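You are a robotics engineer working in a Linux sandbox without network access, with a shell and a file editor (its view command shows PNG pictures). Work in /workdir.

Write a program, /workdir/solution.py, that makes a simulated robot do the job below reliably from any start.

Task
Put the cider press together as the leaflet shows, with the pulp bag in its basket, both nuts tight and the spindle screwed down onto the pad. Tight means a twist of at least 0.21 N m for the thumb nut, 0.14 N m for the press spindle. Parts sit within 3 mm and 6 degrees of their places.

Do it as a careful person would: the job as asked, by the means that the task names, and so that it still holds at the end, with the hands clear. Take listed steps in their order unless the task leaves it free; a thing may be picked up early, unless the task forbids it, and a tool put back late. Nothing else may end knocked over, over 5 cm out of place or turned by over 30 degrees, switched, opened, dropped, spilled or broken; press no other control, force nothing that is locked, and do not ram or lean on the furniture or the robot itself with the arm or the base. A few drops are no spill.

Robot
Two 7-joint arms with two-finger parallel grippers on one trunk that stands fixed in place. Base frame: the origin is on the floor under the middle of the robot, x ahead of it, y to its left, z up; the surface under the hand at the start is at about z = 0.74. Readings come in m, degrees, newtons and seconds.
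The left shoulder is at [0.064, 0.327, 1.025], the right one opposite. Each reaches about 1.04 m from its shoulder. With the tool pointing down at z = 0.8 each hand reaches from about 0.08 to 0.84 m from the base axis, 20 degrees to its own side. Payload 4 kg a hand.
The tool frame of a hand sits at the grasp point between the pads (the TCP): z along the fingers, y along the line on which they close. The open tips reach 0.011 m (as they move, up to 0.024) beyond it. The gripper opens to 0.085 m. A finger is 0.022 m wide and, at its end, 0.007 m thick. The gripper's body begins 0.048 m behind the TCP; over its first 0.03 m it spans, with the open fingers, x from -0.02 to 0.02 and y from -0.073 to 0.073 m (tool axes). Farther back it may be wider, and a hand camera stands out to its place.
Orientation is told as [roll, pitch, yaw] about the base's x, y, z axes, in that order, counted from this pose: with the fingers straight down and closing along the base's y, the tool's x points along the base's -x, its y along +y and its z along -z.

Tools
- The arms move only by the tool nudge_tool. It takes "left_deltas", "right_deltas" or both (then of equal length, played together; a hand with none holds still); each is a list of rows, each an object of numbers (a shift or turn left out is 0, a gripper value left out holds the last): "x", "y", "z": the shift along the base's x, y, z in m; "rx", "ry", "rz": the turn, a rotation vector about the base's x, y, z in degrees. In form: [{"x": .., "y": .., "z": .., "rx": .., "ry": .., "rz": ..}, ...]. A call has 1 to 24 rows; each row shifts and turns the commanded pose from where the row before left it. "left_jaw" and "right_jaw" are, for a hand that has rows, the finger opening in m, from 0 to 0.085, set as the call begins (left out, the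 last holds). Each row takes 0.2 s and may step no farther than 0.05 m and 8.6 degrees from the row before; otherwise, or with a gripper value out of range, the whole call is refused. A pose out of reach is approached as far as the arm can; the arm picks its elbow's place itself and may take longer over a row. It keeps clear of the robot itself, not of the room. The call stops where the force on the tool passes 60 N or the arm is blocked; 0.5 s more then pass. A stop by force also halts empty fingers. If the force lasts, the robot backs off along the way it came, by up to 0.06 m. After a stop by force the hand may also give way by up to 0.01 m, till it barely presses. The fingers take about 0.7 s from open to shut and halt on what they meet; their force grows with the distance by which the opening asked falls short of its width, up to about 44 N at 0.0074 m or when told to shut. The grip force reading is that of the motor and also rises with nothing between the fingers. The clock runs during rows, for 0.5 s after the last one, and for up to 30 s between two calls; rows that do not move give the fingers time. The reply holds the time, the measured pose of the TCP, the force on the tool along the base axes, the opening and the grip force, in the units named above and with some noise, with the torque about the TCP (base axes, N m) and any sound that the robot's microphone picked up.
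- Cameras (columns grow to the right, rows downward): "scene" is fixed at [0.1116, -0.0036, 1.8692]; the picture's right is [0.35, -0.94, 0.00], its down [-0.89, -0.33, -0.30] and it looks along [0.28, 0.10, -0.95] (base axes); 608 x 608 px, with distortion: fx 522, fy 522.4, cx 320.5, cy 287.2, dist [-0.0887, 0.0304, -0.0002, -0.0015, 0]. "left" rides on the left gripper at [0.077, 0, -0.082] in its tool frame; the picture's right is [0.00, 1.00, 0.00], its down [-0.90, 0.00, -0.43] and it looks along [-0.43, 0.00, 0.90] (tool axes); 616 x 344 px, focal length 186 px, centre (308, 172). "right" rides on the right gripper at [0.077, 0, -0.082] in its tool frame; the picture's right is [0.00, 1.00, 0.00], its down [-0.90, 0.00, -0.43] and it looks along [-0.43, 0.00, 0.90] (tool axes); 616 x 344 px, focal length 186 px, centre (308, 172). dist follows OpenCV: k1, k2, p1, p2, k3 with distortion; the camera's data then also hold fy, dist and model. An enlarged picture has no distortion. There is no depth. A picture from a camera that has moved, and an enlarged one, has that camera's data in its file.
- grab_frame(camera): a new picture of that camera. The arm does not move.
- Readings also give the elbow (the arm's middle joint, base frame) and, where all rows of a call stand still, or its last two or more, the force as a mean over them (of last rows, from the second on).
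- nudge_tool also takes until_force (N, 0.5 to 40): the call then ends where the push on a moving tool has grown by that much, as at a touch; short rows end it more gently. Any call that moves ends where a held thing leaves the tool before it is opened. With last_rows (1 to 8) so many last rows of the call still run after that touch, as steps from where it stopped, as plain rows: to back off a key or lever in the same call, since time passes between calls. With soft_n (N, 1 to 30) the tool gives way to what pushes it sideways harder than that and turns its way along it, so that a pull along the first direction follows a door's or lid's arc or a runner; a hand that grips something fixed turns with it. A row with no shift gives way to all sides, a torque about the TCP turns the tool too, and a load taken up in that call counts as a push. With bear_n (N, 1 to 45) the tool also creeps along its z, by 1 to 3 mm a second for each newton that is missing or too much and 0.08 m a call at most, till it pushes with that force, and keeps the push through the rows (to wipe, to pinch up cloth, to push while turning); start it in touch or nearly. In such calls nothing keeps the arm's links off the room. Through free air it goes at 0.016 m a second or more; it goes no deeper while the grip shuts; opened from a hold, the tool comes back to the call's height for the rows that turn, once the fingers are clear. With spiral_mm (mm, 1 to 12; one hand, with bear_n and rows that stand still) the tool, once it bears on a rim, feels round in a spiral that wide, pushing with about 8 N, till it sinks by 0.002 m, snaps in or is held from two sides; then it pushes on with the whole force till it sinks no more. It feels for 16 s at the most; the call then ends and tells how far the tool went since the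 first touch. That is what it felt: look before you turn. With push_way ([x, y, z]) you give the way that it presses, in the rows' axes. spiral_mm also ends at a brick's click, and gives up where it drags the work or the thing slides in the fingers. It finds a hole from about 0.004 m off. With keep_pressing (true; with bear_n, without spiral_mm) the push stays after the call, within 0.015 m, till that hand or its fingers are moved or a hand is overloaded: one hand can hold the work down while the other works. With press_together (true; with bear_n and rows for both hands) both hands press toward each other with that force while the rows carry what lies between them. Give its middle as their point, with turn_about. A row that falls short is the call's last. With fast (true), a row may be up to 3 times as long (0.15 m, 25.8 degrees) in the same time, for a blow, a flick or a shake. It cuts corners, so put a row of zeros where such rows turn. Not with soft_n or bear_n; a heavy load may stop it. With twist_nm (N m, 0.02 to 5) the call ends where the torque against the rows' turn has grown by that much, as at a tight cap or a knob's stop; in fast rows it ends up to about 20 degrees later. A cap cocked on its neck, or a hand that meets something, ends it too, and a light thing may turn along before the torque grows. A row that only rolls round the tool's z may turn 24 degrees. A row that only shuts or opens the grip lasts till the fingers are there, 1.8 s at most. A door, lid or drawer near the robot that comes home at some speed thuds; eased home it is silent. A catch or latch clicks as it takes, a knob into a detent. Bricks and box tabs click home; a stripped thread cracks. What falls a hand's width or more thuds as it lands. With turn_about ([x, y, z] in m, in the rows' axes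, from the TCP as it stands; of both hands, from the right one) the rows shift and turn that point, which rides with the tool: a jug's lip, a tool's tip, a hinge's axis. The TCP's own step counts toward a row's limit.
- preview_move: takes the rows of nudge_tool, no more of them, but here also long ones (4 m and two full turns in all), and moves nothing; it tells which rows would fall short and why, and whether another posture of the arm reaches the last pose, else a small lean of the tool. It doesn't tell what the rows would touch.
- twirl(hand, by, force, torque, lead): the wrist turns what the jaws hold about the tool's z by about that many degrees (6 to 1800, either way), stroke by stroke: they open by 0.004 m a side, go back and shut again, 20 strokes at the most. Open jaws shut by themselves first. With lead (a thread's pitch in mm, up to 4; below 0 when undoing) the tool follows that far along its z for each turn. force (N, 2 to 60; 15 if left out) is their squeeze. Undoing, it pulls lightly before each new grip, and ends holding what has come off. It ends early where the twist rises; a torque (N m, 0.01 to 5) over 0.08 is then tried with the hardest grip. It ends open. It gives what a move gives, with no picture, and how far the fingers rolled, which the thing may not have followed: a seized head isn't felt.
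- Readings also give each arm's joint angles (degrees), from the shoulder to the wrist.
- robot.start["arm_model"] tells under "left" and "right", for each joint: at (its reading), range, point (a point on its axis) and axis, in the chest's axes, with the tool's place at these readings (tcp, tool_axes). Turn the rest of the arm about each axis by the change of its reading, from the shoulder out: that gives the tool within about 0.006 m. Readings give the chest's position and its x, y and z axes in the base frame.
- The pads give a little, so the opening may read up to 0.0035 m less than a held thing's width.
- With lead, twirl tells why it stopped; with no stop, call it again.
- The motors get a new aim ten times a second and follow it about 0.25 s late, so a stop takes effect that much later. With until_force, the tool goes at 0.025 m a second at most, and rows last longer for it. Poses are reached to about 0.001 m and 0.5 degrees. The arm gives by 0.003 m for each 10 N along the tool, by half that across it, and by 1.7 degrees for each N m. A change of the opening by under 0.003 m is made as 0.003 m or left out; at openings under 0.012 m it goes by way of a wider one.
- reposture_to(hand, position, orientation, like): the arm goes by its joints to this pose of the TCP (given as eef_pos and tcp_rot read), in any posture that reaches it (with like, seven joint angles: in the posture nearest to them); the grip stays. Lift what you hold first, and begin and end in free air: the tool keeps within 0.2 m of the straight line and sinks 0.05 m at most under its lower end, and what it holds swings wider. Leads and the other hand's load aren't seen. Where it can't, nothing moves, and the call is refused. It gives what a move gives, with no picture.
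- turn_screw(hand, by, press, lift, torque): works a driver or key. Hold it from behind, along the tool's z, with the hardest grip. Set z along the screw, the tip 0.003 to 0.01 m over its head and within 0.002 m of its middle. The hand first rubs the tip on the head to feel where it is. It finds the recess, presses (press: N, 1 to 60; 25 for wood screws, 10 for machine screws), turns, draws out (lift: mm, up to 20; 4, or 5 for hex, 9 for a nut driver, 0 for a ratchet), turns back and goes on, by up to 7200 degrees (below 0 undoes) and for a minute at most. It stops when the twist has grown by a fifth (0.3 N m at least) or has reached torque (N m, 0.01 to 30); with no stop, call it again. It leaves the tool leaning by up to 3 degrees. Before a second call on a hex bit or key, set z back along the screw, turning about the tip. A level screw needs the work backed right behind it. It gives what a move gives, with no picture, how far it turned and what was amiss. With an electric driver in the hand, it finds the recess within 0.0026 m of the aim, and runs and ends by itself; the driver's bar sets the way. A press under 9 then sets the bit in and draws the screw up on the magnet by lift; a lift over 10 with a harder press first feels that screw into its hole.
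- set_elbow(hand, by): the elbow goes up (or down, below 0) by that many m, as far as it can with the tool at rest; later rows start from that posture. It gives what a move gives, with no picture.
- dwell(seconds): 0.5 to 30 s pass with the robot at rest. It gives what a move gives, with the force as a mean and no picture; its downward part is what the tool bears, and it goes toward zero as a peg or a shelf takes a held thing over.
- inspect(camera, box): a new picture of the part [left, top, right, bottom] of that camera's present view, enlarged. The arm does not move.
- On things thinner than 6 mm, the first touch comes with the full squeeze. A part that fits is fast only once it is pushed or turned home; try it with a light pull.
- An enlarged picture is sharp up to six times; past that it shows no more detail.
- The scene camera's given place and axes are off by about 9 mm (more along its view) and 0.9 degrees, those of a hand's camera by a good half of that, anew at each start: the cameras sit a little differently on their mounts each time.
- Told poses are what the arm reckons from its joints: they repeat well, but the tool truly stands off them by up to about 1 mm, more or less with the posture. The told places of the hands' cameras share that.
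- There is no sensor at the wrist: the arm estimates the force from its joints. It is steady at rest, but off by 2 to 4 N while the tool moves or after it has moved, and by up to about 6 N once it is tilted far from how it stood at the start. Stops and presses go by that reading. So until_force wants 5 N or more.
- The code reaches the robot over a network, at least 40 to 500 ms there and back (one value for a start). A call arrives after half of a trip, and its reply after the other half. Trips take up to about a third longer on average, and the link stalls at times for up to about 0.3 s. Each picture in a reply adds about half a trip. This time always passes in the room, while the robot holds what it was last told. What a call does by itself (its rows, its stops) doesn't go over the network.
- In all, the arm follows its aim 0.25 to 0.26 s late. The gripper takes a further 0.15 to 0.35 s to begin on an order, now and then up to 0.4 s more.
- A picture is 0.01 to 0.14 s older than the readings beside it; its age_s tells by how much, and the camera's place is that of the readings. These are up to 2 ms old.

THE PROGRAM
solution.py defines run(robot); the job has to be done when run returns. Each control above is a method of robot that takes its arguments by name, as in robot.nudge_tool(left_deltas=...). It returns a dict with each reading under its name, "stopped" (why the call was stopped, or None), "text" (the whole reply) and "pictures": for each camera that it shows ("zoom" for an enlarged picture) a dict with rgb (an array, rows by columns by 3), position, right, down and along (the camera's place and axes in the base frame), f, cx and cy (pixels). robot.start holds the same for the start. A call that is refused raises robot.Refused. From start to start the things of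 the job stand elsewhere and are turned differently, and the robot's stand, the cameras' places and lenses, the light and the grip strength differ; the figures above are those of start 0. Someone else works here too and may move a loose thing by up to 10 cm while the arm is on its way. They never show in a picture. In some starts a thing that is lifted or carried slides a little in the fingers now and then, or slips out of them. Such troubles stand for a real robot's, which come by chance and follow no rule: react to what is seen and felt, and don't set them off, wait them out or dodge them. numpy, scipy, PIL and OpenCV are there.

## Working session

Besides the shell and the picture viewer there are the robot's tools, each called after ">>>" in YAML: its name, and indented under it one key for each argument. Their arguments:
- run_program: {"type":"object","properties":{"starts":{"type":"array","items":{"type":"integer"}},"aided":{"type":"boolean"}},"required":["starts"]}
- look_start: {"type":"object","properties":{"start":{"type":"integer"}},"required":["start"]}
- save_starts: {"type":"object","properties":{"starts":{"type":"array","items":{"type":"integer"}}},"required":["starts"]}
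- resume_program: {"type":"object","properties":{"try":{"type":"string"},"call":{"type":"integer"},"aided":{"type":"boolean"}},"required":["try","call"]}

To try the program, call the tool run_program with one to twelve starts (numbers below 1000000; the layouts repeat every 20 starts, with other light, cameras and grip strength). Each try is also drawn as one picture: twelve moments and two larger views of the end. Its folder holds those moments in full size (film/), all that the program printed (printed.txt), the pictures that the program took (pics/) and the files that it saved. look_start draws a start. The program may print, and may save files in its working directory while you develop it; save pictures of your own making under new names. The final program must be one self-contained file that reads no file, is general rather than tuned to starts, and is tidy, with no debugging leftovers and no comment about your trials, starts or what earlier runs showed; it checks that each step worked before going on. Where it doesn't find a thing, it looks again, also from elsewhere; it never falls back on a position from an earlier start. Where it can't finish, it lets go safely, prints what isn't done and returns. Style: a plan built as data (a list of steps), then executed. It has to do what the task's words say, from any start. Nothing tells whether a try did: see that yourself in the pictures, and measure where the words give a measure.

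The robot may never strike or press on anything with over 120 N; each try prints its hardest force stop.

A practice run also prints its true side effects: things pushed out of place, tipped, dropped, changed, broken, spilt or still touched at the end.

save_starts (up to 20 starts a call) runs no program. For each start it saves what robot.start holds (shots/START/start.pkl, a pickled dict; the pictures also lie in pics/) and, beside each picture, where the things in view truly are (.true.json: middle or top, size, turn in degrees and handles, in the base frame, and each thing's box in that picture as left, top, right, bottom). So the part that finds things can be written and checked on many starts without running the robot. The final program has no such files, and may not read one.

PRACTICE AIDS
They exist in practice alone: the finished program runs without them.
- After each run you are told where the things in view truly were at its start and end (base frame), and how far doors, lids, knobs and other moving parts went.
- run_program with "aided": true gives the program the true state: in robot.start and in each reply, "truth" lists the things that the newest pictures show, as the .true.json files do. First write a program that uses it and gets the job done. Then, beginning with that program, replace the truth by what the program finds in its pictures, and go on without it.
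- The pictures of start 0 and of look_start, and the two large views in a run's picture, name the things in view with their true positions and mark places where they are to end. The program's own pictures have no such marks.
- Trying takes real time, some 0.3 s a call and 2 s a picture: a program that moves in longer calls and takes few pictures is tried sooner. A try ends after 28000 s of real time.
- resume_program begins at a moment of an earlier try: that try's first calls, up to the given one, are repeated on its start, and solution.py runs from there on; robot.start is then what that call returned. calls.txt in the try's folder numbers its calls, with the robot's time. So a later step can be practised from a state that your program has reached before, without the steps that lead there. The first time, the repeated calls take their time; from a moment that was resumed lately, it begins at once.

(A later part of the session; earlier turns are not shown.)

```bash
cd /workdir && cat src/e_arm.py
```

```text
# ---------------------------------------------------------------- arms

class Setback(Exception):
    """A step did not go as it should; it may be tried again."""


class Missing(Setback):
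    complaint = "is not where it should be"

    def __init__(self, thing):
        super().__init__(f"the {thing.kind.name} {self.complaint}")
        self.thing = thing


class Dropped(Missing):
    complaint = "slipped out of the fingers"


def tool_pose(position, yaw, pitch=0.0):
    """The tool pointing down, its fingers swung away from its camera by pitch, then turned by yaw."""
    return frame(position, turn([0, -pitch, 0]) @ TOOL_DOWN, yaw)


def drawn_back(tool):
    """Where a hand goes after letting go, before it rises: one that leans far must back away."""
    return shifted(tool, -0.04 * unit(tool[:3, 2] * [1, 1, 0.3])) if lean_of(tool) > 30 else tool


def swung(tool, axis, yaws):
    """A tool pose turned by these angles about the vertical through another pose."""
    return [frame(axis[:3, 3], yaw=yaw) @ frame(-axis[:3, 3]) @ tool for yaw in yaws]


def spin_of(start, goal):
    """The turn about the vertical from one pose to another."""
    change = Rotation.from_matrix(goal[:3, :3] @ start[:3, :3].T).as_quat()
    return wrap(2 * math.degrees(math.atan2(change[2], change[3])))


def between(start, goal, laps=0, step=0.04, angle=8.0):
    """Poses from start to goal on a straight line, with so many extra turns about the vertical."""
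    spin = spin_of(start, goal) + 360 * laps
    swing = rotvec(turn([0, 0, -spin]) @ goal[:3, :3] @ start[:3, :3].T)
    shift = goal[:3, 3] - start[:3, 3]
    count = max(1, math.ceil(np.linalg.norm(shift) / step), math.ceil(math.hypot(spin, *swing) / angle))
    return [frame(start[:3, 3] + shift * s, turn(swing * s) @ start[:3, :3], spin * s)
            for s in np.arange(1, count + 1) / count]


class Linkage:
    """The joints of one arm."""

    def __init__(self, model, chest):
        self.zero, self.limits = np.array(model["at"]), np.array(model["range"]) + [2, -2]
        self.limits[3, 0] = 12          # with a straight elbow the arm follows a path badly
        self.limits[4] = -130, 130      # beyond this the wrist has flipped over
        self.easy = self.limits + np.outer((5, 5, 5, 2, 60, 3, 20), (1, -1))
        self.points = apply(chest, model["point"])
        self.axes = unit(np.array(model["axis"]) @ chest[:3, :3].T)
        self.tool = chest @ frame(model["tcp"], Rotation.from_matrix(np.array(model["tool_axes"]).T).as_matrix())
        self.wrist = apply(inverse(self.tool), self.points[5])
        bent = [self.forward(np.r_[self.zero[:3], elbow, self.zero[4:]])[1] for elbow in self.easy[3, ::-1]]
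        self.span = [np.linalg.norm(points[5] - points[1]) for points in bent]

    def spans(self, pose):
        """Whether the wrist of a tool pose is neither too near the shoulder nor too far from it."""
        return self.span[0] < np.linalg.norm(apply(pose, self.wrist) - self.points[1]) < self.span[1]

    def forward(self, joints):
        """Tool pose, and the joints' points and axes."""
        chain, points, axes = np.eye(4), [], []
        for point, axis, spin in zip(self.points, self.axes, turn(self.axes * (joints - self.zero)[:, None])):
            points.append(apply(chain, point))
            axes.append(chain[:3, :3] @ axis)
            chain = chain @ frame(point - spin @ point, spin)
        return chain @ self.tool, np.array(points), np.array(axes)

    def solve(self, goal, joints, swivel=None, rounds=12):
        """Joints near the given ones that reach the goal, or None; swivel sets the third joint."""
        joints = np.array(joints, float)
        for _ in range(rounds):
            pose, points, axes = self.forward(joints)
            error = np.r_[goal[:3, 3] - pose[:3, 3], 0.3 * np.radians(rotvec(goal[:3, :3] @ pose[:3, :3].T))]
            jacobian = np.r_[np.cross(axes, pose[:3, 3] - points).T, 0.3 * axes.T]
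            if swivel is not None:
                error = np.r_[error, 0.1 * math.radians(swivel - joints[2])]
                jacobian = np.r_[jacobian, 0.1 * np.eye(7)[2:3]]
            if np.linalg.norm(error) < 1e-3:
                return joints
            change = jacobian.T @ np.linalg.solve(jacobian @ jacobian.T + 1e-4 * np.eye(len(error)), error)
            joints += np.degrees(change * min(1.0, 0.5 / np.abs(change).max()))
        return None

    def follows(self, path, joints, limits, room):
        """Whether the arm can go along a path within these limits, its forearm clear of the room."""
        for pose in path:
            joints = self.solve(pose, joints)
            if joints is None or (joints < limits[:, 0]).any() or (joints > limits[:, 1]).any():
                return False
            points = self.forward(joints)[1]
            if room.gap(room.vast, np.eye(4), np.linspace(points[3], points[5], 6)) < 0.06:
                return False
        return True


class Arm:
    """One arm with its hand and camera."""

    def __init__(self, robot, side, scene):
        self.robot, self.side, self.scene = robot, side, scene
        self.sign = 1 if side == "left" else -1
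        start = robot.start
        chest = frame(start["chest position"], np.array(start["chest axes"]).T)
        self.linkage = Linkage(start["arm_model"][side], chest)
        self.shoulder = self.linkage.points[1]
        self.home = tool_pose([0.42, 0.45 * self.sign, 1.08], 90 * self.sign)
        self.home_joints = self.linkage.solve(self.home, [-35, 12, -25, 88, 5, 80, 100], -25, 60)
        self.mount = np.eye(4)
        self.offset = start[side + "_eef_pos"] - View(start["pictures"][side], self.mount, 0.085).tool[:3, 3]
        self.held, self.hold, self.grip, self.held_width = None, None, None, 0.0
        self.note(start)
        self.aim = self.pose

    def note(self, reply):
        """Take in the readings of a reply."""
        def reading(name):
            return np.array(reply[f"{self.side}_{name}"])
        rotation = Rotation.from_euler("xyz", reading("tcp_rot"), degrees=True).as_matrix() @ TOOL_DOWN
        self.pose = frame(reading("eef_pos") - self.offset, rotation)
        self.joints, self.opening = reading("joint angles"), float(reading("gripper_width"))
        self.reply = reply
        if self.held:
            self.held.pose = self.pose @ self.hold
            if self.opening < self.held_width - 0.004:
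                lost, self.held = self.held, None
                lost.held = False
                self.aim = self.pose
                raise Dropped(lost)

    def error(self, goal):
        """The shift (m) and the turn (degrees) that are missing to a pose."""
        return goal[:3, 3] - self.pose[:3, 3], rotvec(goal[:3, :3] @ self.pose[:3, :3].T)

    def play(self, path, opening=None, **options):
        """Run along these poses; False if the arm was stopped or fell short."""
        if opening is not None and not self.held:
            options[self.side + "_jaw"] = float(opening)
        for first in range(0, len(path), 24):
            rows = []
            for pose in path[first:first + 24]:
                step = np.r_[pose[:3, 3] - self.aim[:3, 3], rotvec(pose[:3, :3] @ self.aim[:3, :3].T)]
                rows.append(dict(zip(("x", "y", "z", "rx", "ry", "rz"), step.tolist())))
                self.aim = pose
            self.note(self.robot.nudge_tool(**{self.side + "_deltas": rows}, **options))
            shift, spin = self.error(self.aim)
            if self.reply["stopped"] or np.linalg.norm(shift) > 0.012 or np.linalg.norm(spin) > 4:
                self.aim = self.pose
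                return False
        return True

    def glide(self, goal, opening=None, step=0.02):
        """Go straight to a pose through free air."""
        if not self.play(between(self.aim, goal, step=step), opening):
            raise Setback(f"the {self.side} arm was held up")

    def settle(self, goal):
        """Take out what is left of the error to a pose."""
        for count in range(4):
            shift, spin = self.error(goal)
            slack = 1 + count / 3
            if np.linalg.norm(shift * [1, 1, 0.4]) < 0.0004 * slack and np.linalg.norm(spin) < 0.35 * slack:
                return
            self.glide(frame(self.aim[:3, 3] + 0.8 * shift, turn(0.8 * spin) @ self.aim[:3, :3]))

    def feel(self, goal, force=8, step=0.004, **options):
        """Go straight toward a pose until something is touched; True if something was."""
        return not self.play(between(self.aim, goal, step=step), until_force=force, **options)

    def jaws(self, opening):
        self.play([self.aim], opening)

    def twirl(self, thread):
        """Turn what stands between the fingers down its thread, two turns at the most; True if it got tight."""
        self.note(self.robot.twirl(hand=self.side, by=720, force=15, torque=thread.torque, lead=thread.pitch))
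        self.aim = self.pose
        return "torque asked for" in (self.reply["stopped"] or "")

    def wrench(self, torque):
        """Turn what stands between the fingers a little way with the hardest grip; True if it resists with this torque."""
        self.jaws(0.0)
        self.play([self.aim @ frame(yaw=yaw) for yaw in range(2, 50, 2)], twist_nm=torque)
        return "torque grew" in (self.reply["stopped"] or "")

    def dots(self, opening):
        """Points on the hand and on what it holds."""
        load = [apply(self.hold, self.held.kind.dots)] if self.held else []
        return np.concatenate([*hand_dots(round(opening, 3)), *load])

    def route(self, goal, opening=0.0):
        """A path to a pose over all that is in the way, or None; what the hand holds is kept low."""
        start, room = self.aim, self.scene.room()
        dots = self.dots(self.opening if self.held else max(self.opening, opening))
        ends = np.array([start[2, 3], goal[2, 3]])
        wrist = self.joints[6] - self.sign * (spin_of(start, goal) - wrap(self.bearing(goal) - self.bearing(start)))
        for laps in (n for n in (0, 1, -1) if abs(wrist - 360 * self.sign * n) < 200):
            across = [start, *between(start, goal, laps, 0.03)]
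            least = maximum_filter1d([room.least_height(pose, dots) for pose in across], 3)
            least[[0, -1]] = np.maximum(least[[0, -1]], ends)
            slopes = 0.035 * np.abs(np.arange(len(across)) - np.arange(len(across))[:, None])
            floors = [ends.min(), np.linspace(*ends, len(across)), ends.max() + 0.05, ends.max() + 0.12]
            for floor in floors if self.held else floors[1:] + floors[:1]:
                heights = (np.maximum(least, floor) - slopes).max(1)
                over = [at_height(pose, z) for pose, z in zip(across, heights)]
                path = (between(start, over[0], step=0.025) * bool(heights[0] > ends[0]) + over[1:]
                        + between(over[-1], goal, step=0.025) * bool(heights[-1] > ends[1]))
                if self.linkage.follows(path, self.joints, self.linkage.limits, room):
                    return path
        return None

    def wrist_at(self, pose):
        """About where the last joint stands at a pose."""
        spin = spin_of(self.home, pose) - wrap(self.bearing(pose) - self.bearing(self.home))
        return wrap(self.home_joints[6] - self.sign * spin)

    def reaches(self, path):
        """Whether the arm can follow these poses in its usual posture, with room to spare."""
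        if not all(map(self.linkage.spans, path)):
            return False
        laps = round((self.home_joints[6] - self.wrist_at(path[0])) * self.sign / 360 - spin_of(self.home, path[0]) / 360)
        joints = self.home_joints
        for pose in between(self.home, path[0], laps, 0.15, 30):
            joints = self.linkage.solve(pose, joints)
            if joints is None:
                return False
        return self.linkage.follows(path, joints, self.linkage.easy, self.scene.room())

    def bearing(self, pose):
        """The direction from the shoulder to a pose."""
        return math.degrees(math.atan2(*(pose[:3, 3] - self.shoulder)[1::-1]))

    def travel(self, goal, opening=None):
        """Go to a pose, clear of the things on the table."""
        path = self.route(goal, opening or 0.0)
        if path is None:
            self.go_home()
            path = self.route(goal, opening or 0.0)
        if path is None:
            raise Setback(f"the {self.side} arm finds no way")
        if not self.play(path, opening):
            raise Setback(f"the {self.side} arm was held up")

    def rise(self, least=0.0):
        """Lift the hand straight up, clear of what is round it."""
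        self.play(between(self.aim, self.above(raised(self.aim, least)), step=0.015))
        if np.linalg.norm(self.error(self.aim)[0]) > 0.0013:
            self.aim = self.pose

    def above(self, pose, opening=None):
        """A pose, raised till the hand is well clear there."""
        dots = self.dots(self.opening if opening is None else opening)
        return at_height(pose, max(pose[2, 3], self.scene.room().least_height(pose, dots)))

    def go_home(self):
        """Go aside, and into the usual posture."""
        lifted = at_height(self.aim, max(self.aim[2, 3], self.home[2, 3]))
        self.play(self.route(self.home) or between(self.aim, lifted, step=0.025))
        if np.abs(self.joints - self.home_joints).max() > 12:
            angles = Rotation.from_matrix(self.home[:3, :3] @ TOOL_DOWN).as_euler("xyz", degrees=True)
            self.note(self.robot.reposture_to(hand=self.side, position=(self.home[:3, 3] + self.offset).tolist(),
                                              orientation=angles.tolist(), like=self.home_joints.tolist()))
            self.aim = self.pose

    def window_on(self, points):
        """The part of the camera's view that holds these points."""
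        local = apply(inverse(self.pose @ MOUNT @ self.mount), points)
        pixels = (local[:, :2] / local[:, 2:].clip(0.01) * FOCAL + FULL_VIEW / 2).clip(0, FULL_VIEW)
        half = FULL_VIEW / 2 * ((np.ptp(pixels, axis=0) + 20) / FULL_VIEW).max().clip(1 / 5, 1)
        middle = ((pixels.min(0) + pixels.max(0)) / 2).clip(half, FULL_VIEW - half)
        return [*(middle - half), *(middle + half)]

    def picture(self, window=(0, 0, *FULL_VIEW)):
        """A picture of a part of the camera's view."""
        reply = self.robot.inspect(camera=self.side, box=[round(edge) for edge in window])
        load = [(self.held.kind.shape, self.hold)] if self.held else []
        return View(reply["pictures"]["zoom"], self.mount, self.opening, load)

    def look_at(self, shape, pose):
        """A close picture of a shape, with room for it to be a little off."""
        corners = apply(pose, shape.corners())
        return self.picture(self.window_on(np.concatenate([corners + shift for shift in (0.005, -0.005)])))

    def face(self, point, distance, yaw, pitches=(0, 12, -12, 24, -24, 36, -36)):
        """Bring the camera to look at a point; False if it cannot get there."""
        for pitch in pitches:
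            pose = tool_pose([0, 0, 0], yaw, pitch)
            pose = shifted(pose, point - apply(pose @ MOUNT, turn([12, 0, 0]) @ UP * distance))
            if self.above(pose, 0.085)[2, 3] <= pose[2, 3] + 0.002 and self.route(pose, 0.085):
                self.travel(pose, 0.085)
                return True
        return False
```

```bash
cd /workdir && cat src/f_work.py
```

```text
# ---------------------------------------------------------------- the work

@dataclasses.dataclass
class Thread:
    pitch: float                        # mm
    length: float                       # how far above its seat the part begins to be screwed
    depth: float                        # how far the turning fingers reach down past the part's top
    torque: float
    stroke: float = 270                 # how far it is turned before it is first let go


@dataclasses.dataclass(eq=False)
class Place:
    """Where and how a thing is set down."""
    kind: Kind
    on: Kind                            # None for the table
    seat: np.ndarray                    # the thing's pose in the frame of what it goes on
    lead: float = 0.0                   # how far above the point of letting go the two first meet
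    slack: float = 0.0035               # how much too high it may be let go
    lean: float = 17                    # how far the hand may lean there
    any_turn: bool = False
    search: bool = False                # whether the way in may be felt for in a spiral
    aims: tuple = ((0, 0),) * 3         # how far beside the place seen each try aims (tool axes)
    mark: Shape = None                  # what shows the place best, in the frame of the seat
    stands: tuple = ((0.013, 0.011, -0.006), (0, 0, 0))     # from where the hand looks at it (tool axes)
    thread: Thread = None

    def entries(self, seat):
        """The poses in which a thing may be let go, for a seat in the base frame."""
        turns = [frame(yaw=yaw) for yaw in range(0, 360, 15)] if self.any_turn else self.kind.turns()
        return [raised(seat, self.thread.length if self.thread else 0.0) @ spin for spin in turns]


@dataclasses.dataclass
class Grasp:
    arm: Arm
    grip: Grip
    tool: np.ndarray
    place: Place


WIDE_TO_FINE = (8, 6, 4, 3, 2, 1.5, 1.2)
YAWS = (0, 30, -30, 60, -60, 90, -90, 120, -120, 150, -150, 180)
RACK_HOLE = Place(SPINDLE, RACK, frame([0, 0.072, 0.006]), 0.021, 0.012, 60, any_turn=True, search=True,
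                  mark=Shape([], box((-9, 9), (-9, 9), (19, 20)), rectangle((-6.6, 6.6), (-6.6, 6.6), 21)),
                  stands=((0, 0.035, 0), (0, -0.03, 0)))


def on_table(kind, pose, any_turn=False):
    return Place(kind, None, pose, slack=0.012, lean=60, any_turn=any_turn)


def unlikeness(a, b):
    """The difference of two poses, a degree counting as much as a millimetre."""
    return np.linalg.norm(rotvec(a[:3, :3] @ b[:3, :3].T)) + 1000 * apart(a, b)


def most_like(poses, pose):
    """That of the poses which is turned most nearly like a given one."""
    return min(poses, key=lambda other: np.linalg.norm(other[:3, :3] - pose[:3, :3]))


class Job:
    def __init__(self, robot):
        self.robot, self.scene = robot, Scene()
        self.arms = [Arm(robot, side, self.scene) for side in ("left", "right")]
        self.viewpoints = itertools.cycle([(0.48, 90), (0.38, 120), (0.54, 60)])
        self.views, self.outline, self.failed_grasps = [], None, []

    def support(self, place):
        return self.scene.of(place.on)[0] if place.on else None

    def seat(self, place):
        return self.support(place).pose @ place.seat if place.on else place.seat

    def nearest_arms(self, thing):
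        """The arms that may go to a thing, the nearer one first."""
        arms = [arm for arm in self.arms if arm.sign * thing.pose[1, 3] > -0.25]
        return sorted(arms, key=lambda arm: -arm.sign * thing.pose[1, 3])

    def make_room(self, arm):
        """Send the other arm aside."""
        for other in self.arms:
            if other is not arm and apart(other.aim, other.home) > 0.01:
                other.go_home()

    # ------------------------------------------------------------ looking

    def scan(self, arm, x, yaw):
        """Pictures of this arm's half of the table."""
        self.make_room(arm)
        views = []
        for y in (0.47, 0.26, 0.04):
            pose = tool_pose([0, 0, 0], arm.sign * yaw, -12)
            pose = shifted(pose, [x, arm.sign * y, 1.14] - apply(pose @ MOUNT, [0, 0, 0]))
            if arm.route(pose, 0.085):
                arm.travel(pose, 0.085)
                views.append(arm.picture((90, 0, 526, 244)))
        return views

    def calibrate(self, arm, views):
        """Find how the camera sits on the hand, from the finger pads and from views round the base."""
        pads = []
        for opening, window in ((0.085, (160, 160, 456, 325)), (0.06, (180, 165, 436, 308))):
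            arm.jaws(opening)
            pads.append(arm.picture(window))
        mount_by_pads(pads)
        base = self.scene.search(BASE, views)
        if base is None:
            raise Setback("the press base is not to be seen")
        middle, round_views = apply(base, [0, 0, 0.05]), []
        for yaw in (30, 130, 215, 300):
            if arm.face(middle, 0.33, arm.bearing(base) + arm.sign * yaw):
                round_views.append(arm.picture(arm.window_on(apply(base, BASE.shape.corners() * [0.9, 0.9, 0.6]))))
        if len(round_views) < 2:
            raise Setback(f"the {arm.side} camera cannot get round the press base")
        base = mount_by_turns(round_views, [refine(BASE, base, [view], (), 12)[0] for view in round_views])
        if fit(BASE.shape, base, round_views + views[-1:], (3, 3, 1, 0, 0, 1), pad_views=pads,
               widths=(4, 3, 3, 2, 2, 1.5, 1.2, 1.2, 1.2))[1] < 0.45:
            raise Setback(f"the {arm.side} camera's views do not agree")

    def survey(self):
        """Calibrate the cameras and find all that is on the table; each time from another viewpoint."""
        scene, viewpoint = self.scene, next(self.viewpoints)
        self.clear_hands()
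        for arm in self.arms:
            views = self.scan(arm, *viewpoint)
            self.calibrate(arm, views)
            self.views += views
        for kind, count in INVENTORY:
            while len(scene.of(kind)) < count and scene.add(kind, self.views):
                pass
            if len(scene.of(kind)) < count and kind is not APPLE:
                raise Setback(f"no {kind.name} is to be seen")
        self.outline = cv2.convexHull(np.float32([t.pose[:2, 3] for t in scene.things if t.kind is not APPLE]))
        scene.surveyed = True

    def look_round(self, arm, thing, distance, radius):
        """Pictures of a thing and what is round it, from two sides."""
        self.make_room(arm)
        middle, views = middle_of(thing.kind, thing.pose), []
        middle[2] = middle[2] if thing.on else min(middle[2], TABLE + 0.05)
        square = middle + np.array([(-1, -1, 0), (-1, 1, 0), (1, -1, 0), (1, 1, 0)]) * radius
        for yaw in (120, 230, 180, 60, 300):
            if len(views) < 2 and arm.face(middle, distance, arm.bearing(thing.pose) + arm.sign * yaw):
                views.append(arm.picture(arm.window_on(square)))
        return views

    def locate(self, thing, views):
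        """Find a thing in these views, near where it was."""
        scene = self.scene
        root, *others = scene.supports(thing)
        pose = scene.search(root.kind, views, Grid.about(root.pose, 0.27), [root, *scene.carried_by(root)], root.pose)
        if pose is None:
            raise Missing(root)
        scene.move(root, pose)
        for other in others:
            self.relocate(other, views, 3)

    def relocate(self, thing, views, span):
        """Correct the pose of a thing that cannot be far off."""
        pose, share = refine(thing.kind, thing.pose, views, self.scene.solids(thing), span)
        if share < thing.kind.sure:
            raise Missing(thing)
        self.scene.move(thing, pose)

    def check_hold(self, arm, view):
        """See how the thing sits in the fingers: it may have slid down, tilted or rolled."""
        kind, pose, best = arm.held.kind, view.tool @ arm.hold, 0.0
        axes = frame(apply(view.tool, UP * (reach_of_tips(arm.opening) - arm.grip.depth / 2000)), yaw=yaw_of(view.tool))
        shifts, tilts, rolls = (starts if kind.play[k] > 1 else (0,) for k, starts in
                                ((0, (0, -2, 2)), (4, (0, -4, 4)), (5, range(-24, 25, 8))))
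        for slide, shift, tilt, roll in itertools.product((0, 3, 6, 9, 12), shifts, tilts, rolls):
            start = nudged(pose, axes, np.array([shift, 0, -slide, 0, tilt, 0])) @ frame(yaw=roll)
            found, share = fit(kind.shape, start, [view], kind.play, axes)
            change = inverse(axes) @ found @ inverse(pose) @ axes
            cost = np.abs(np.r_[1000 * change[:3, 3], rotvec(change[:3, :3])]) @ [0.015, 0, 0.004, 0.015, 0.025, 0.003]
            if share * (1 - cost) > best:
                arm.hold, best = inverse(view.tool) @ found, share * (1 - cost)

    # ------------------------------------------------------------ choosing

    def landings(self, arm, place, hold, opening):
        """Tool poses that bring a thing to its place, best first."""
        room = self.scene.room()
        tools = [entry @ inverse(hold) for entry in place.entries(self.seat(place))]
        tools = [t for t in tools if t[2, 2] < 0 and lean_of(t) <= place.lean]
        wrist = -arm.sign * place.thread.stroke / 2 if place.thread else 20
        for tool in sorted(tools, key=lambda t: abs(arm.wrist_at(t) - wrist)):
            turns = swung(tool, tool @ hold, np.linspace(0, -place.thread.stroke, 7)) if place.thread else [tool]
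            path = [raised(tool, place.lead + 0.03), *turns, drawn_back(turns[-1]), raised(drawn_back(turns[-1]), 0.05)]
            if min(room.gap(room.near, pose, hand_dots(opening)[1]) for pose in path) > 0.004 and arm.reaches(path):
                yield tool

    def landing(self, arm, place):
        """The best tool pose that brings what the arm holds to a place, or None."""
        tools = itertools.islice(self.landings(arm, place, arm.hold, arm.grip.opening / 1000), 4)
        return min(tools, key=lambda tool: not arm.route(arm.above(raised(tool, place.lead + 0.015))), default=None)

    def grasp_for(self, arm, thing, place, near=None):
        """The best way for this arm to take a thing and bring it to a place, or None."""
        kind, options = thing.kind, []
        turns, grips = (kind.turns(), kind.grips) if upright(thing.pose) else ([np.eye(4)], kind.lying_grips)
        for (rank, grip), spin, flip in itertools.product(enumerate(grips), turns, (0, 180)):
            point = apply(thing.pose @ spin, np.array(grip.point) / 1000)
            across = (thing.pose @ spin)[:3, :3] @ grip.across
            depth = min(grip.depth / 1000, point[2] - TABLE - 0.0015)
            for order, pitch in enumerate(grip.pitches):
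                tool = tool_pose(point, math.degrees(math.atan2(-across[0], across[1])) + flip, pitch)
                along = (depth - 0.011 * abs(math.sin(math.radians(pitch)))) / math.cos(math.radians(pitch))
                tool = tool @ frame([0, 0, along - reach_of_tips(grip.width / 1000)])
                cost = 60 * ((order + 1) // 2) + 10 * rank + abs(arm.wrist_at(tool) - 20)
                failures = sum(unlikeness(tool, other) < 20 for other in self.failed_grasps)
                if near is not None:
                    options.append((unlikeness(tool, near), len(options), grip, tool))
                elif failures < 2:
                    options.append((cost + 150 * failures - 15000 * point[2] * upright(thing.pose), len(options), grip, tool))
        room = self.scene.room(thing, *([thing.on] if thing.on else []))
        for _, _, grip, tool in sorted(options):
            ends, rest = hand_dots(grip.opening / 1000)
            if room.gap(room.tight, tool, ends) < 0.0005 or room.gap(room.near, tool, rest) < 0.004:
                continue
            if next(self.landings(arm, place, inverse(tool) @ thing.pose, grip.opening / 1000), None) is None:
                continue
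            if arm.reaches([raised(tool, 0.06), tool]):
                return Grasp(arm, grip, tool, place)
        return None

    def direct_grasp(self, thing, place):
        """A grasp that brings a thing to its place, or that stands it up; None if there is none."""
        arms = self.nearest_arms(thing)
        ways = [(arm, place) for arm in arms] + [(arms[0], stage) for stage in self.stand_ups(thing, arms[0])]
        return next(filter(None, (self.grasp_for(arm, thing, stage) for arm, stage in ways)), None)

    def choose(self, thing, place):
        """A direct grasp, or else one that moves the thing to where there is a direct one."""
        arm = self.nearest_arms(thing)[0]
        staged = (self.grasp_for(arm, thing, stage) for stage in self.stages(thing, place, arm))
        grasp = self.direct_grasp(thing, place) or next(filter(None, staged), None)
        if grasp is None:
            raise Setback(f"there is no way to take the {thing.kind.name}")
        return grasp

    def spots(self, thing, rest, arm, yaws=YAWS):
        """A pose on the table, moved to the roomiest parts of it and turned by these yaws."""
        room = self.scene.room(thing)
        free = cv2.distanceTransform(np.uint8(room.tight < TABLE + 0.002), cv2.DIST_L2, 3) * room.grid.cell
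        points = room.grid.points(0)[::10, ::10].reshape(-1, 3)
        points = points[[cv2.pointPolygonTest(self.outline, tuple(p[:2]), False) > 0 for p in points]]
        rest = shifted(rest, -middle_of(thing.kind, rest) * [1, 1, 0])
        radius = np.linalg.norm(apply(rest, thing.kind.dots)[:, :2], axis=1).max()
        points = points[room.grid.read(free, points) > radius + 0.02]
        for _ in range(6):
            if not len(points):
                return
            stretch = np.abs(np.linalg.norm(points[:, :2] - arm.shoulder[:2], axis=1) - 0.42)
            merit = room.grid.read(free, points).clip(0, 0.13) - 0.3 * stretch - 0.05 * np.abs(points[:, 1] - thing.pose[1, 3])
            point = points[merit.argmax()]
            points = points[np.linalg.norm(points - point, axis=1) > 0.1]
            yield from (frame(point, yaw=yaw) @ rest for yaw in yaws)

    def stand_ups(self, thing, arm):
        """Places where a thing that lies can be stood up."""
        if upright(thing.pose) and not thing.held:
            return []
        if thing.kind is SPINDLE:
            return [RACK_HOLE]
        return [on_table(thing.kind, pose, True) for pose in self.spots(thing, frame(UP * TABLE), arm, (0,))]

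    def stages(self, thing, place, arm):
        """Places on the table from which a thing could be taken better."""
        rest = at_height(frame(yaw=yaw_of(thing.pose)), TABLE) if upright(thing.pose) else lying(thing.kind, thing.pose)
        for pose in self.spots(thing, rest, arm, YAWS if thing.kind.period == 180 else (0,)):
            thing.held = True
            better = self.direct_grasp(Thing(thing.kind, pose), place)
            thing.held = False
            if better:
                yield on_table(thing.kind, pose)

    # ------------------------------------------------------------ handling

    def take(self, thing, place):
        """Pick a thing up; gives the grasp, which tells where it goes."""
        grasp = self.choose(thing, place)
        for _ in range(4):
            arm, opening, before = grasp.arm, grasp.grip.opening / 1000, thing.pose
            self.failed_grasps.append(grasp.tool)
            self.make_room(arm)
            if upright(thing.pose):
                arm.travel(arm.above(raised(grasp.tool, grasp.grip.depth / 1000 + 0.04), opening), opening)
                self.locate(thing, [arm.picture()])
            else:
                self.locate(thing, self.look_round(arm, thing, 0.22, 0.08))
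            if apart(before, thing.pose) < 0.012:
                grasp = self.grasp_for(arm, thing, grasp.place, grasp.tool)
                if grasp:
                    self.close_on(thing, grasp)
                    return grasp
            grasp = self.choose(thing, place)
        raise Setback(f"the {thing.kind.name} does not keep still")

    def close_on(self, thing, grasp):
        """Go down to a thing, grip it and lift it."""
        arm, grip, tool = grasp.arm, grasp.grip, grasp.tool
        mouth = raised(tool, grip.depth / 1000 + 0.008)
        if apart(arm.aim, tool) > 0.015 or np.linalg.norm(arm.error(tool)[1]) > 6:
            arm.travel(arm.above(mouth, grip.opening / 1000), grip.opening / 1000)
        arm.glide(at_height(tool, arm.aim[2, 3]), grip.opening / 1000)
        touched = arm.feel(mouth, step=0.005) or arm.feel(tool)
        if touched and arm.pose[2, 3] - tool[2, 3] > 0.0025:
            arm.rise(0.02)
            raise Setback(f"the fingers met something on their way to the {thing.kind.name}")
        arm.settle(raised(tool, 0.001 * touched))
        arm.jaws(0.0)
        if abs(arm.opening + 0.001 - grip.width / 1000) > 0.004:
            arm.jaws(grip.opening / 1000)
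            arm.rise(0.02)
            raise Missing(thing)
        hold = inverse(arm.pose) @ thing.pose
        hold[1, 3] -= apply(inverse(arm.pose) @ tool, [0, 0, 0])[1]
        arm.held, arm.hold, arm.grip, arm.held_width = thing, hold, grip, arm.opening
        thing.beds = ((thing.on, thing.pose),)
        thing.held, thing.on, thing.arm, self.failed_grasps = True, None, arm, []
        arm.rise(0.03)

    def line_up(self, arm, place, tool):
        """Hold the thing over its place and look at both; gives the corrected pose for the tool."""
        thing, supports = arm.held, self.scene.supports(self.support(place))
        sights = [(t.kind.shape, t.pose) for t in supports] + [(place.mark, self.seat(place))] * bool(place.mark)
        pictures = []
        for offset in place.stands:
            arm.travel(arm.above(raised(tool, place.lead + 0.015) @ frame(offset)))
            pictures.append([arm.look_at(*sight) for sight in [(thing.kind.shape, thing.pose), *sights]])
        (first, second), *views = zip(*pictures)
        self.check_hold(arm, second.shared_with(first))
        for support, its_views in zip(supports, views):
            self.relocate(support, its_views, 5)
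        seat = self.seat(place)
        if place.mark:
            seen = sweep(place.mark, seat, views[-1], (3, 3, 0, 0, 0, 0))
            seen, share = fit(place.mark, seen, views[-1], (2, 2, 0, 0, 0, 0 if place.any_turn else 1))
            seat = seen if share > 0.4 else seat
        return most_like([entry @ inverse(arm.hold) for entry in place.entries(seat)], tool)

    def lower(self, arm, place, tool, search):
        """Bring the held thing down to where it is let go; True if it got there."""
        arm.glide(at_height(tool, arm.aim[2, 3]))
        mouth = raised(tool, place.lead + 0.005)
        if not arm.feel(mouth, step=0.005):
            arm.settle(mouth)
            arm.feel(raised(arm.aim, -place.lead - 0.011), force=10, step=0.0025)
        if search and 0.001 < arm.pose[2, 3] - tool[2, 3] < place.lead + 0.003:
            arm.play([arm.aim] * 2, bear_n=10, spiral_mm=3, push_way=[0, 0, -1])
            arm.aim = arm.pose
        return -0.008 < arm.pose[2, 3] - tool[2, 3] < place.slack

    def catch_thread(self, arm, place):
        """Turn the held thing under a light push; True if it then holds against a pull."""
        thing = arm.held
        top = thing.kind.shape.high * UP
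        axis, tops = frame(apply(thing.pose, top)), [apply(thing.pose, top)]
        for _ in range(3):
            arm.play(swung(arm.aim, axis, np.linspace(0, -place.thread.stroke / 3, 13)[1:]), bear_n=5)
            arm.aim = at_height(arm.aim, arm.pose[2, 3])
            tops.append(apply(thing.pose, top))
        caught = frame(np.r_[np.mean(tops, 0)[:2], thing.pose[2, 3]], yaw=yaw_of(thing.pose))
        arm.glide(raised(arm.aim, 0.002))
        if not arm.feel(raised(arm.aim, place.lead + 0.006), force=7, step=0.001):
            return False
        thing.pose = caught
        return True

    def let_go(self, arm, on=None):
        thing, arm.held = arm.held, None
        thing.held, thing.on = False, on
        arm.jaws(arm.grip.opening / 1000)
        if apart(arm.aim, drawn_back(arm.aim)):
            arm.glide(drawn_back(arm.aim), step=0.01)
        arm.rise(arm.grip.depth / 1000 + 0.035)

    def put(self, arm, place):
        """Set the held thing down at a place."""
        thing, tool = arm.held, self.landing(arm, place)
        if tool is None:
            raise Setback(f"the {thing.kind.name} cannot be brought to its place like this")
        thing.beds += ((self.support(place), tool @ arm.hold),) * bool(place.on)
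        for attempt, (x, y) in enumerate(place.aims):
            tool = self.line_up(arm, place, tool)
            if self.lower(arm, place, tool @ frame([x, y, 0]), place.search and attempt > 0):
                if not place.thread or self.catch_thread(arm, place):
                    return self.let_go(arm, self.support(place))
            arm.rise(0.01)
        raise Setback(f"the {thing.kind.name} does not go into its place")

    def fetch(self, thing, place):
        """Get a thing into a hand in such a way that it can go to its place; gives that arm."""
        for arm in self.arms:
            if arm.held is thing:
                return arm
        for _ in range(5):
            grasp = self.take(thing, place)
            if grasp.place is place:
                return grasp.arm
            self.put(grasp.arm, grasp.place)
        raise Setback(f"the {thing.kind.name} cannot be taken the right way")

    def sits(self, thing, place, views):
        """Whether these views show a thing where it belongs."""
        shape, blockers = thing.kind.shape, self.scene.solids(thing)
        seat = most_like(place.entries(self.seat(place)), thing.pose)
        thing.pose, share = refine(thing.kind, seat, views, blockers, 4)
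        tipped, its_share = fit(shape, thing.pose, views, (2, 2, 2, 3, 3, 0), None, blockers, widths=WIDE_TO_FINE)
        if max(share, its_share) < 0.35:
            raise Missing(thing)
        if its_share > 1.25 * share and (lean_of(tipped) > 3 or tipped[2, 3] - seat[2, 3] > 0.003):
            thing.pose = tipped
            return False
        return apart(thing.pose, seat) < 0.003

    def touch_top(self, arm, thing, yaw):
        """Feel with shut fingers how high a thing stands."""
        tool = tool_pose(apply(thing.pose, thing.kind.shape.high * UP) + UP * reach_of_tips(0), yaw)
        arm.travel(arm.above(raised(tool, 0.012), 0.0), 0.0)
        if not arm.feel(raised(tool, -0.012), force=6, step=0.002):
            raise Missing(thing)
        thing.pose = raised(thing.pose, arm.pose[2, 3] - tool[2, 3])
        arm.glide(raised(arm.aim, 0.008))

    # ------------------------------------------------------------ the steps

    def fit_part(self, place):
        """Bring a part to its place, or onto the start of its thread, unless it has fallen into place."""
        loose = [t for t in self.scene.of(place.kind) if t.place is None]
        thing = next((t for t in loose if t.arm), loose[0])
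        there = thing.on is self.support(place)
        if not (there and (place.thread or self.sits(thing, place, self.look_round(thing.arm, thing, 0.22, 0.08)))):
            arm = self.fetch(thing, place)
            self.put(arm, place)
            if not (place.thread or self.sits(thing, place, [arm.look_at(thing.kind.shape, thing.pose)])):
                raise Setback(f"the {thing.kind.name} does not sit right")
        thing.place = place

    def tighten(self, place):
        """Run a part down its thread, till it is felt to be down and has twice resisted the twist."""
        if not any(t.place is place for t in self.scene.things):
            self.fit_part(place)
        thing, thread = next(t for t in self.scene.things if t.place is place), place.thread
        arm, grip, stops = thing.arm, thing.kind.grips[0], 0
        yaw = arm.bearing(thing.pose) + 260
        self.make_room(arm)
        for _ in range(10):
            self.touch_top(arm, thing, yaw)
            height = thing.pose[2, 3] - self.seat(place)[2, 3]
            top = apply(thing.pose, thing.kind.shape.high * UP)
            tool = tool_pose(top + UP * (reach_of_tips(grip.width / 1000) - thread.depth), yaw)
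            arm.jaws(grip.opening / 1000)
            if height < -0.0025 or arm.feel(tool):
                break
            arm.settle(tool)
            if height < 0.002 and stops and (arm.wrench(thread.torque) or stops > 1):
                arm.jaws(grip.opening / 1000)
                return arm.rise(0.03)
            stops = stops + 1 if arm.twirl(thread) else 0
            thing.pose = raised(thing.pose, arm.pose[2, 3] - tool[2, 3])
            arm.jaws(grip.opening / 1000)
            arm.glide(raised(arm.aim, thread.depth + 0.012))
        raise Missing(thing)

    def clear_hands(self):
        for arm in self.arms:
            arm.go_home()

    # ------------------------------------------------------------ setbacks

    def seek(self, thing):
        """Look for a thing that is not where it was: on what it stood on, round about, then all over the table."""
        scene = self.scene
        root, *others = scene.supports(thing)
        arms = [arm for arm in self.arms if arm.held] or self.nearest_arms(root)
        but = [root, *scene.carried_by(root)]
        views = self.look_round(arms[0], root, 0.36, 0.22)
        pose = scene.search(root.kind, views, Grid.about(root.pose, 0.3), but, root.pose if others else None)
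        if pose is None:
            viewpoint = next(self.viewpoints)
            pose = scene.search(root.kind, [view for arm in arms[::-1] for view in self.scan(arm, *viewpoint)], but=but)
        if pose is None:
            raise Missing(root)
        scene.move(root, pose)
        for other in others:
            try:
                self.relocate(other, self.look_round(arms[0], other, 0.22, 0.08), 8)
            except Missing:
                if other.place and not other.place.thread:
                    raise
                other.on, other.place = None, None
                return self.seek(other)

    def park(self, arm):
        """Set down what the arm holds, so that it can be taken anew."""
        thing = arm.held
        spots = [on_table(thing.kind, pose) for pose in self.spots(thing, raised(thing.kind.rests[-1], TABLE), arm)]
        for place in spots + self.stand_ups(thing, arm):
            if self.landing(arm, place) is not None:
                return self.put(arm, place)

    def recover(self, setback):
        """Get back to a state from which a step can be tried again."""
        if isinstance(setback, Dropped):
            thing = setback.thing
            beds = [bed for bed in thing.beds if apart(bed[1], thing.pose) < 0.025]
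            thing.on, thing.pose = beds[0] if beds else (None, thing.pose)
            thing.arm.jaws(thing.arm.grip.opening / 1000)
        for arm in self.arms:
            arm.aim = arm.pose
            arm.rise()
        if isinstance(setback, Missing):
            return self.seek(setback.thing)
        for arm in self.arms:
            if arm.held:
                self.park(arm)

    def perform(self, step):
        """Do a step, trying again after setbacks."""
        setback, patience = None, 5.0
        while patience > 0:
            try:
                if setback:
                    self.recover(setback)
                return step.action(self, *step.details)
            except (Setback, self.robot.Refused) as new:
                setback = new
                patience -= 0.4 if isinstance(setback, Dropped) else 1
                print(f"{step.text}: {setback}")
        raise setback

    def give_up(self):
        """Put down what the hands hold and take them away."""
        for arm in self.arms:
            with contextlib.suppress(Setback, self.robot.Refused):
                if arm.held:
                    self.recover(None)
            with contextlib.suppress(Setback, self.robot.Refused):
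                if arm.held:
                    arm.feel(at_height(arm.aim, TABLE))
                    self.let_go(arm)
            with contextlib.suppress(Setback, self.robot.Refused):
                arm.go_home()
```

```bash
cd /workdir && cat src/g_plan.py src/z_main.py
```

```text
# ---------------------------------------------------------------- the plan

@dataclasses.dataclass
class Step:
    text: str
    action: callable
    details: tuple = ()


def fitting(text, *place, **options):
    return [Step(text, Job.fit_part, (Place(*place, **options),))]


def screwing(name, *place, **options):
    details = (Place(*place, lean=9, any_turn=True, **options),)
    return [Step(f"start {name} on its thread", Job.fit_part, details), Step(f"tighten {name}", Job.tighten, details)]


INVENTORY = [(BASE, 1), (LEAFLET, 1), (RACK, 1), (BEAM, 1), (RING, 1), (HOOP, 1), (PLATE, 1), (BAG, 1), (APPLE, 5),
             (NUT, 2), (PAD, 1), (SPINDLE, 1)]
POST = 0.1183
ROUND_ABOUT = ((0, 0), (0.0015, 0), (-0.0015, 0), (0, 0.0013), (0, -0.0013))
ON_STUD = dict(lead=0.003, slack=0.005, search=True, mark=studs_shape([(0, 0)], 0, 10),
               stands=((-0.02, 0.012, 0), (-0.014, -0.004, 0)), thread=Thread(1.25, 0.0075, 0.0105, 0.4))
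PLAN = [
    Step("find the parts", Job.survey),
    *fitting("set the pocket ring round the boss", RING, BASE, frame([0, 0, 0.036]), 0.006, search=True),
    *[step for k in range(8) for step in fitting(
        f"stand stave {k + 1} in its pocket", STAVE, RING, frame(yaw=22.5 + 45 * k) @ frame([0.054, 0, 0.004], yaw=90),
        0.02, 0.006, aims=ROUND_ABOUT)],
    *fitting("set the top hoop on the staves", HOOP, RING, frame([0, 0, 0.078]), 0.018, 0.009),
    *fitting("put the pulp bag in the basket", BAG, BASE, frame([0, 0, 0.042]), 0.09, 0.005),
    *fitting("lay the pressing plate on the bag", PLATE, BASE, frame([0, 0, 0.108]), 0.03),
    *fitting("set the pressure pad on the plate", PAD, PLATE, frame([0, 0, 0.024]), 0.007, aims=ROUND_ABOUT),
    *fitting("lay the cross beam over the studs", BEAM, BASE, frame([0, 0, 0.156]), 0.025, search=True,
             mark=studs_shape([(-1000 * POST, 0), (1000 * POST, 0)], 2, 26), stands=((0.025, 0.045, 0), (0.015, -0.045, 0))),
    *screwing("the first thumb nut", NUT, BEAM, frame([POST, 0, 0.016]), **ON_STUD),
    *screwing("the second thumb nut", NUT, BEAM, frame([-POST, 0, 0.016]), **ON_STUD),
    *screwing("the spindle", SPINDLE, BEAM, frame([0, 0, -0.0078]), 0.006, aims=ROUND_ABOUT,
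              thread=Thread(4, 0.0178, 0.0048, 0.3)),
    Step("take the hands away", Job.clear_hands),
]

def run(robot):
    job = Job(robot)
    for done, step in enumerate(PLAN):
        try:
            job.perform(step)
        except Exception as reason:
            print(f"Stopped: {reason}. Not done: " + "; ".join(step.text for step in PLAN[done:]))
            return job.give_up()
    print("The press is put together.")
```

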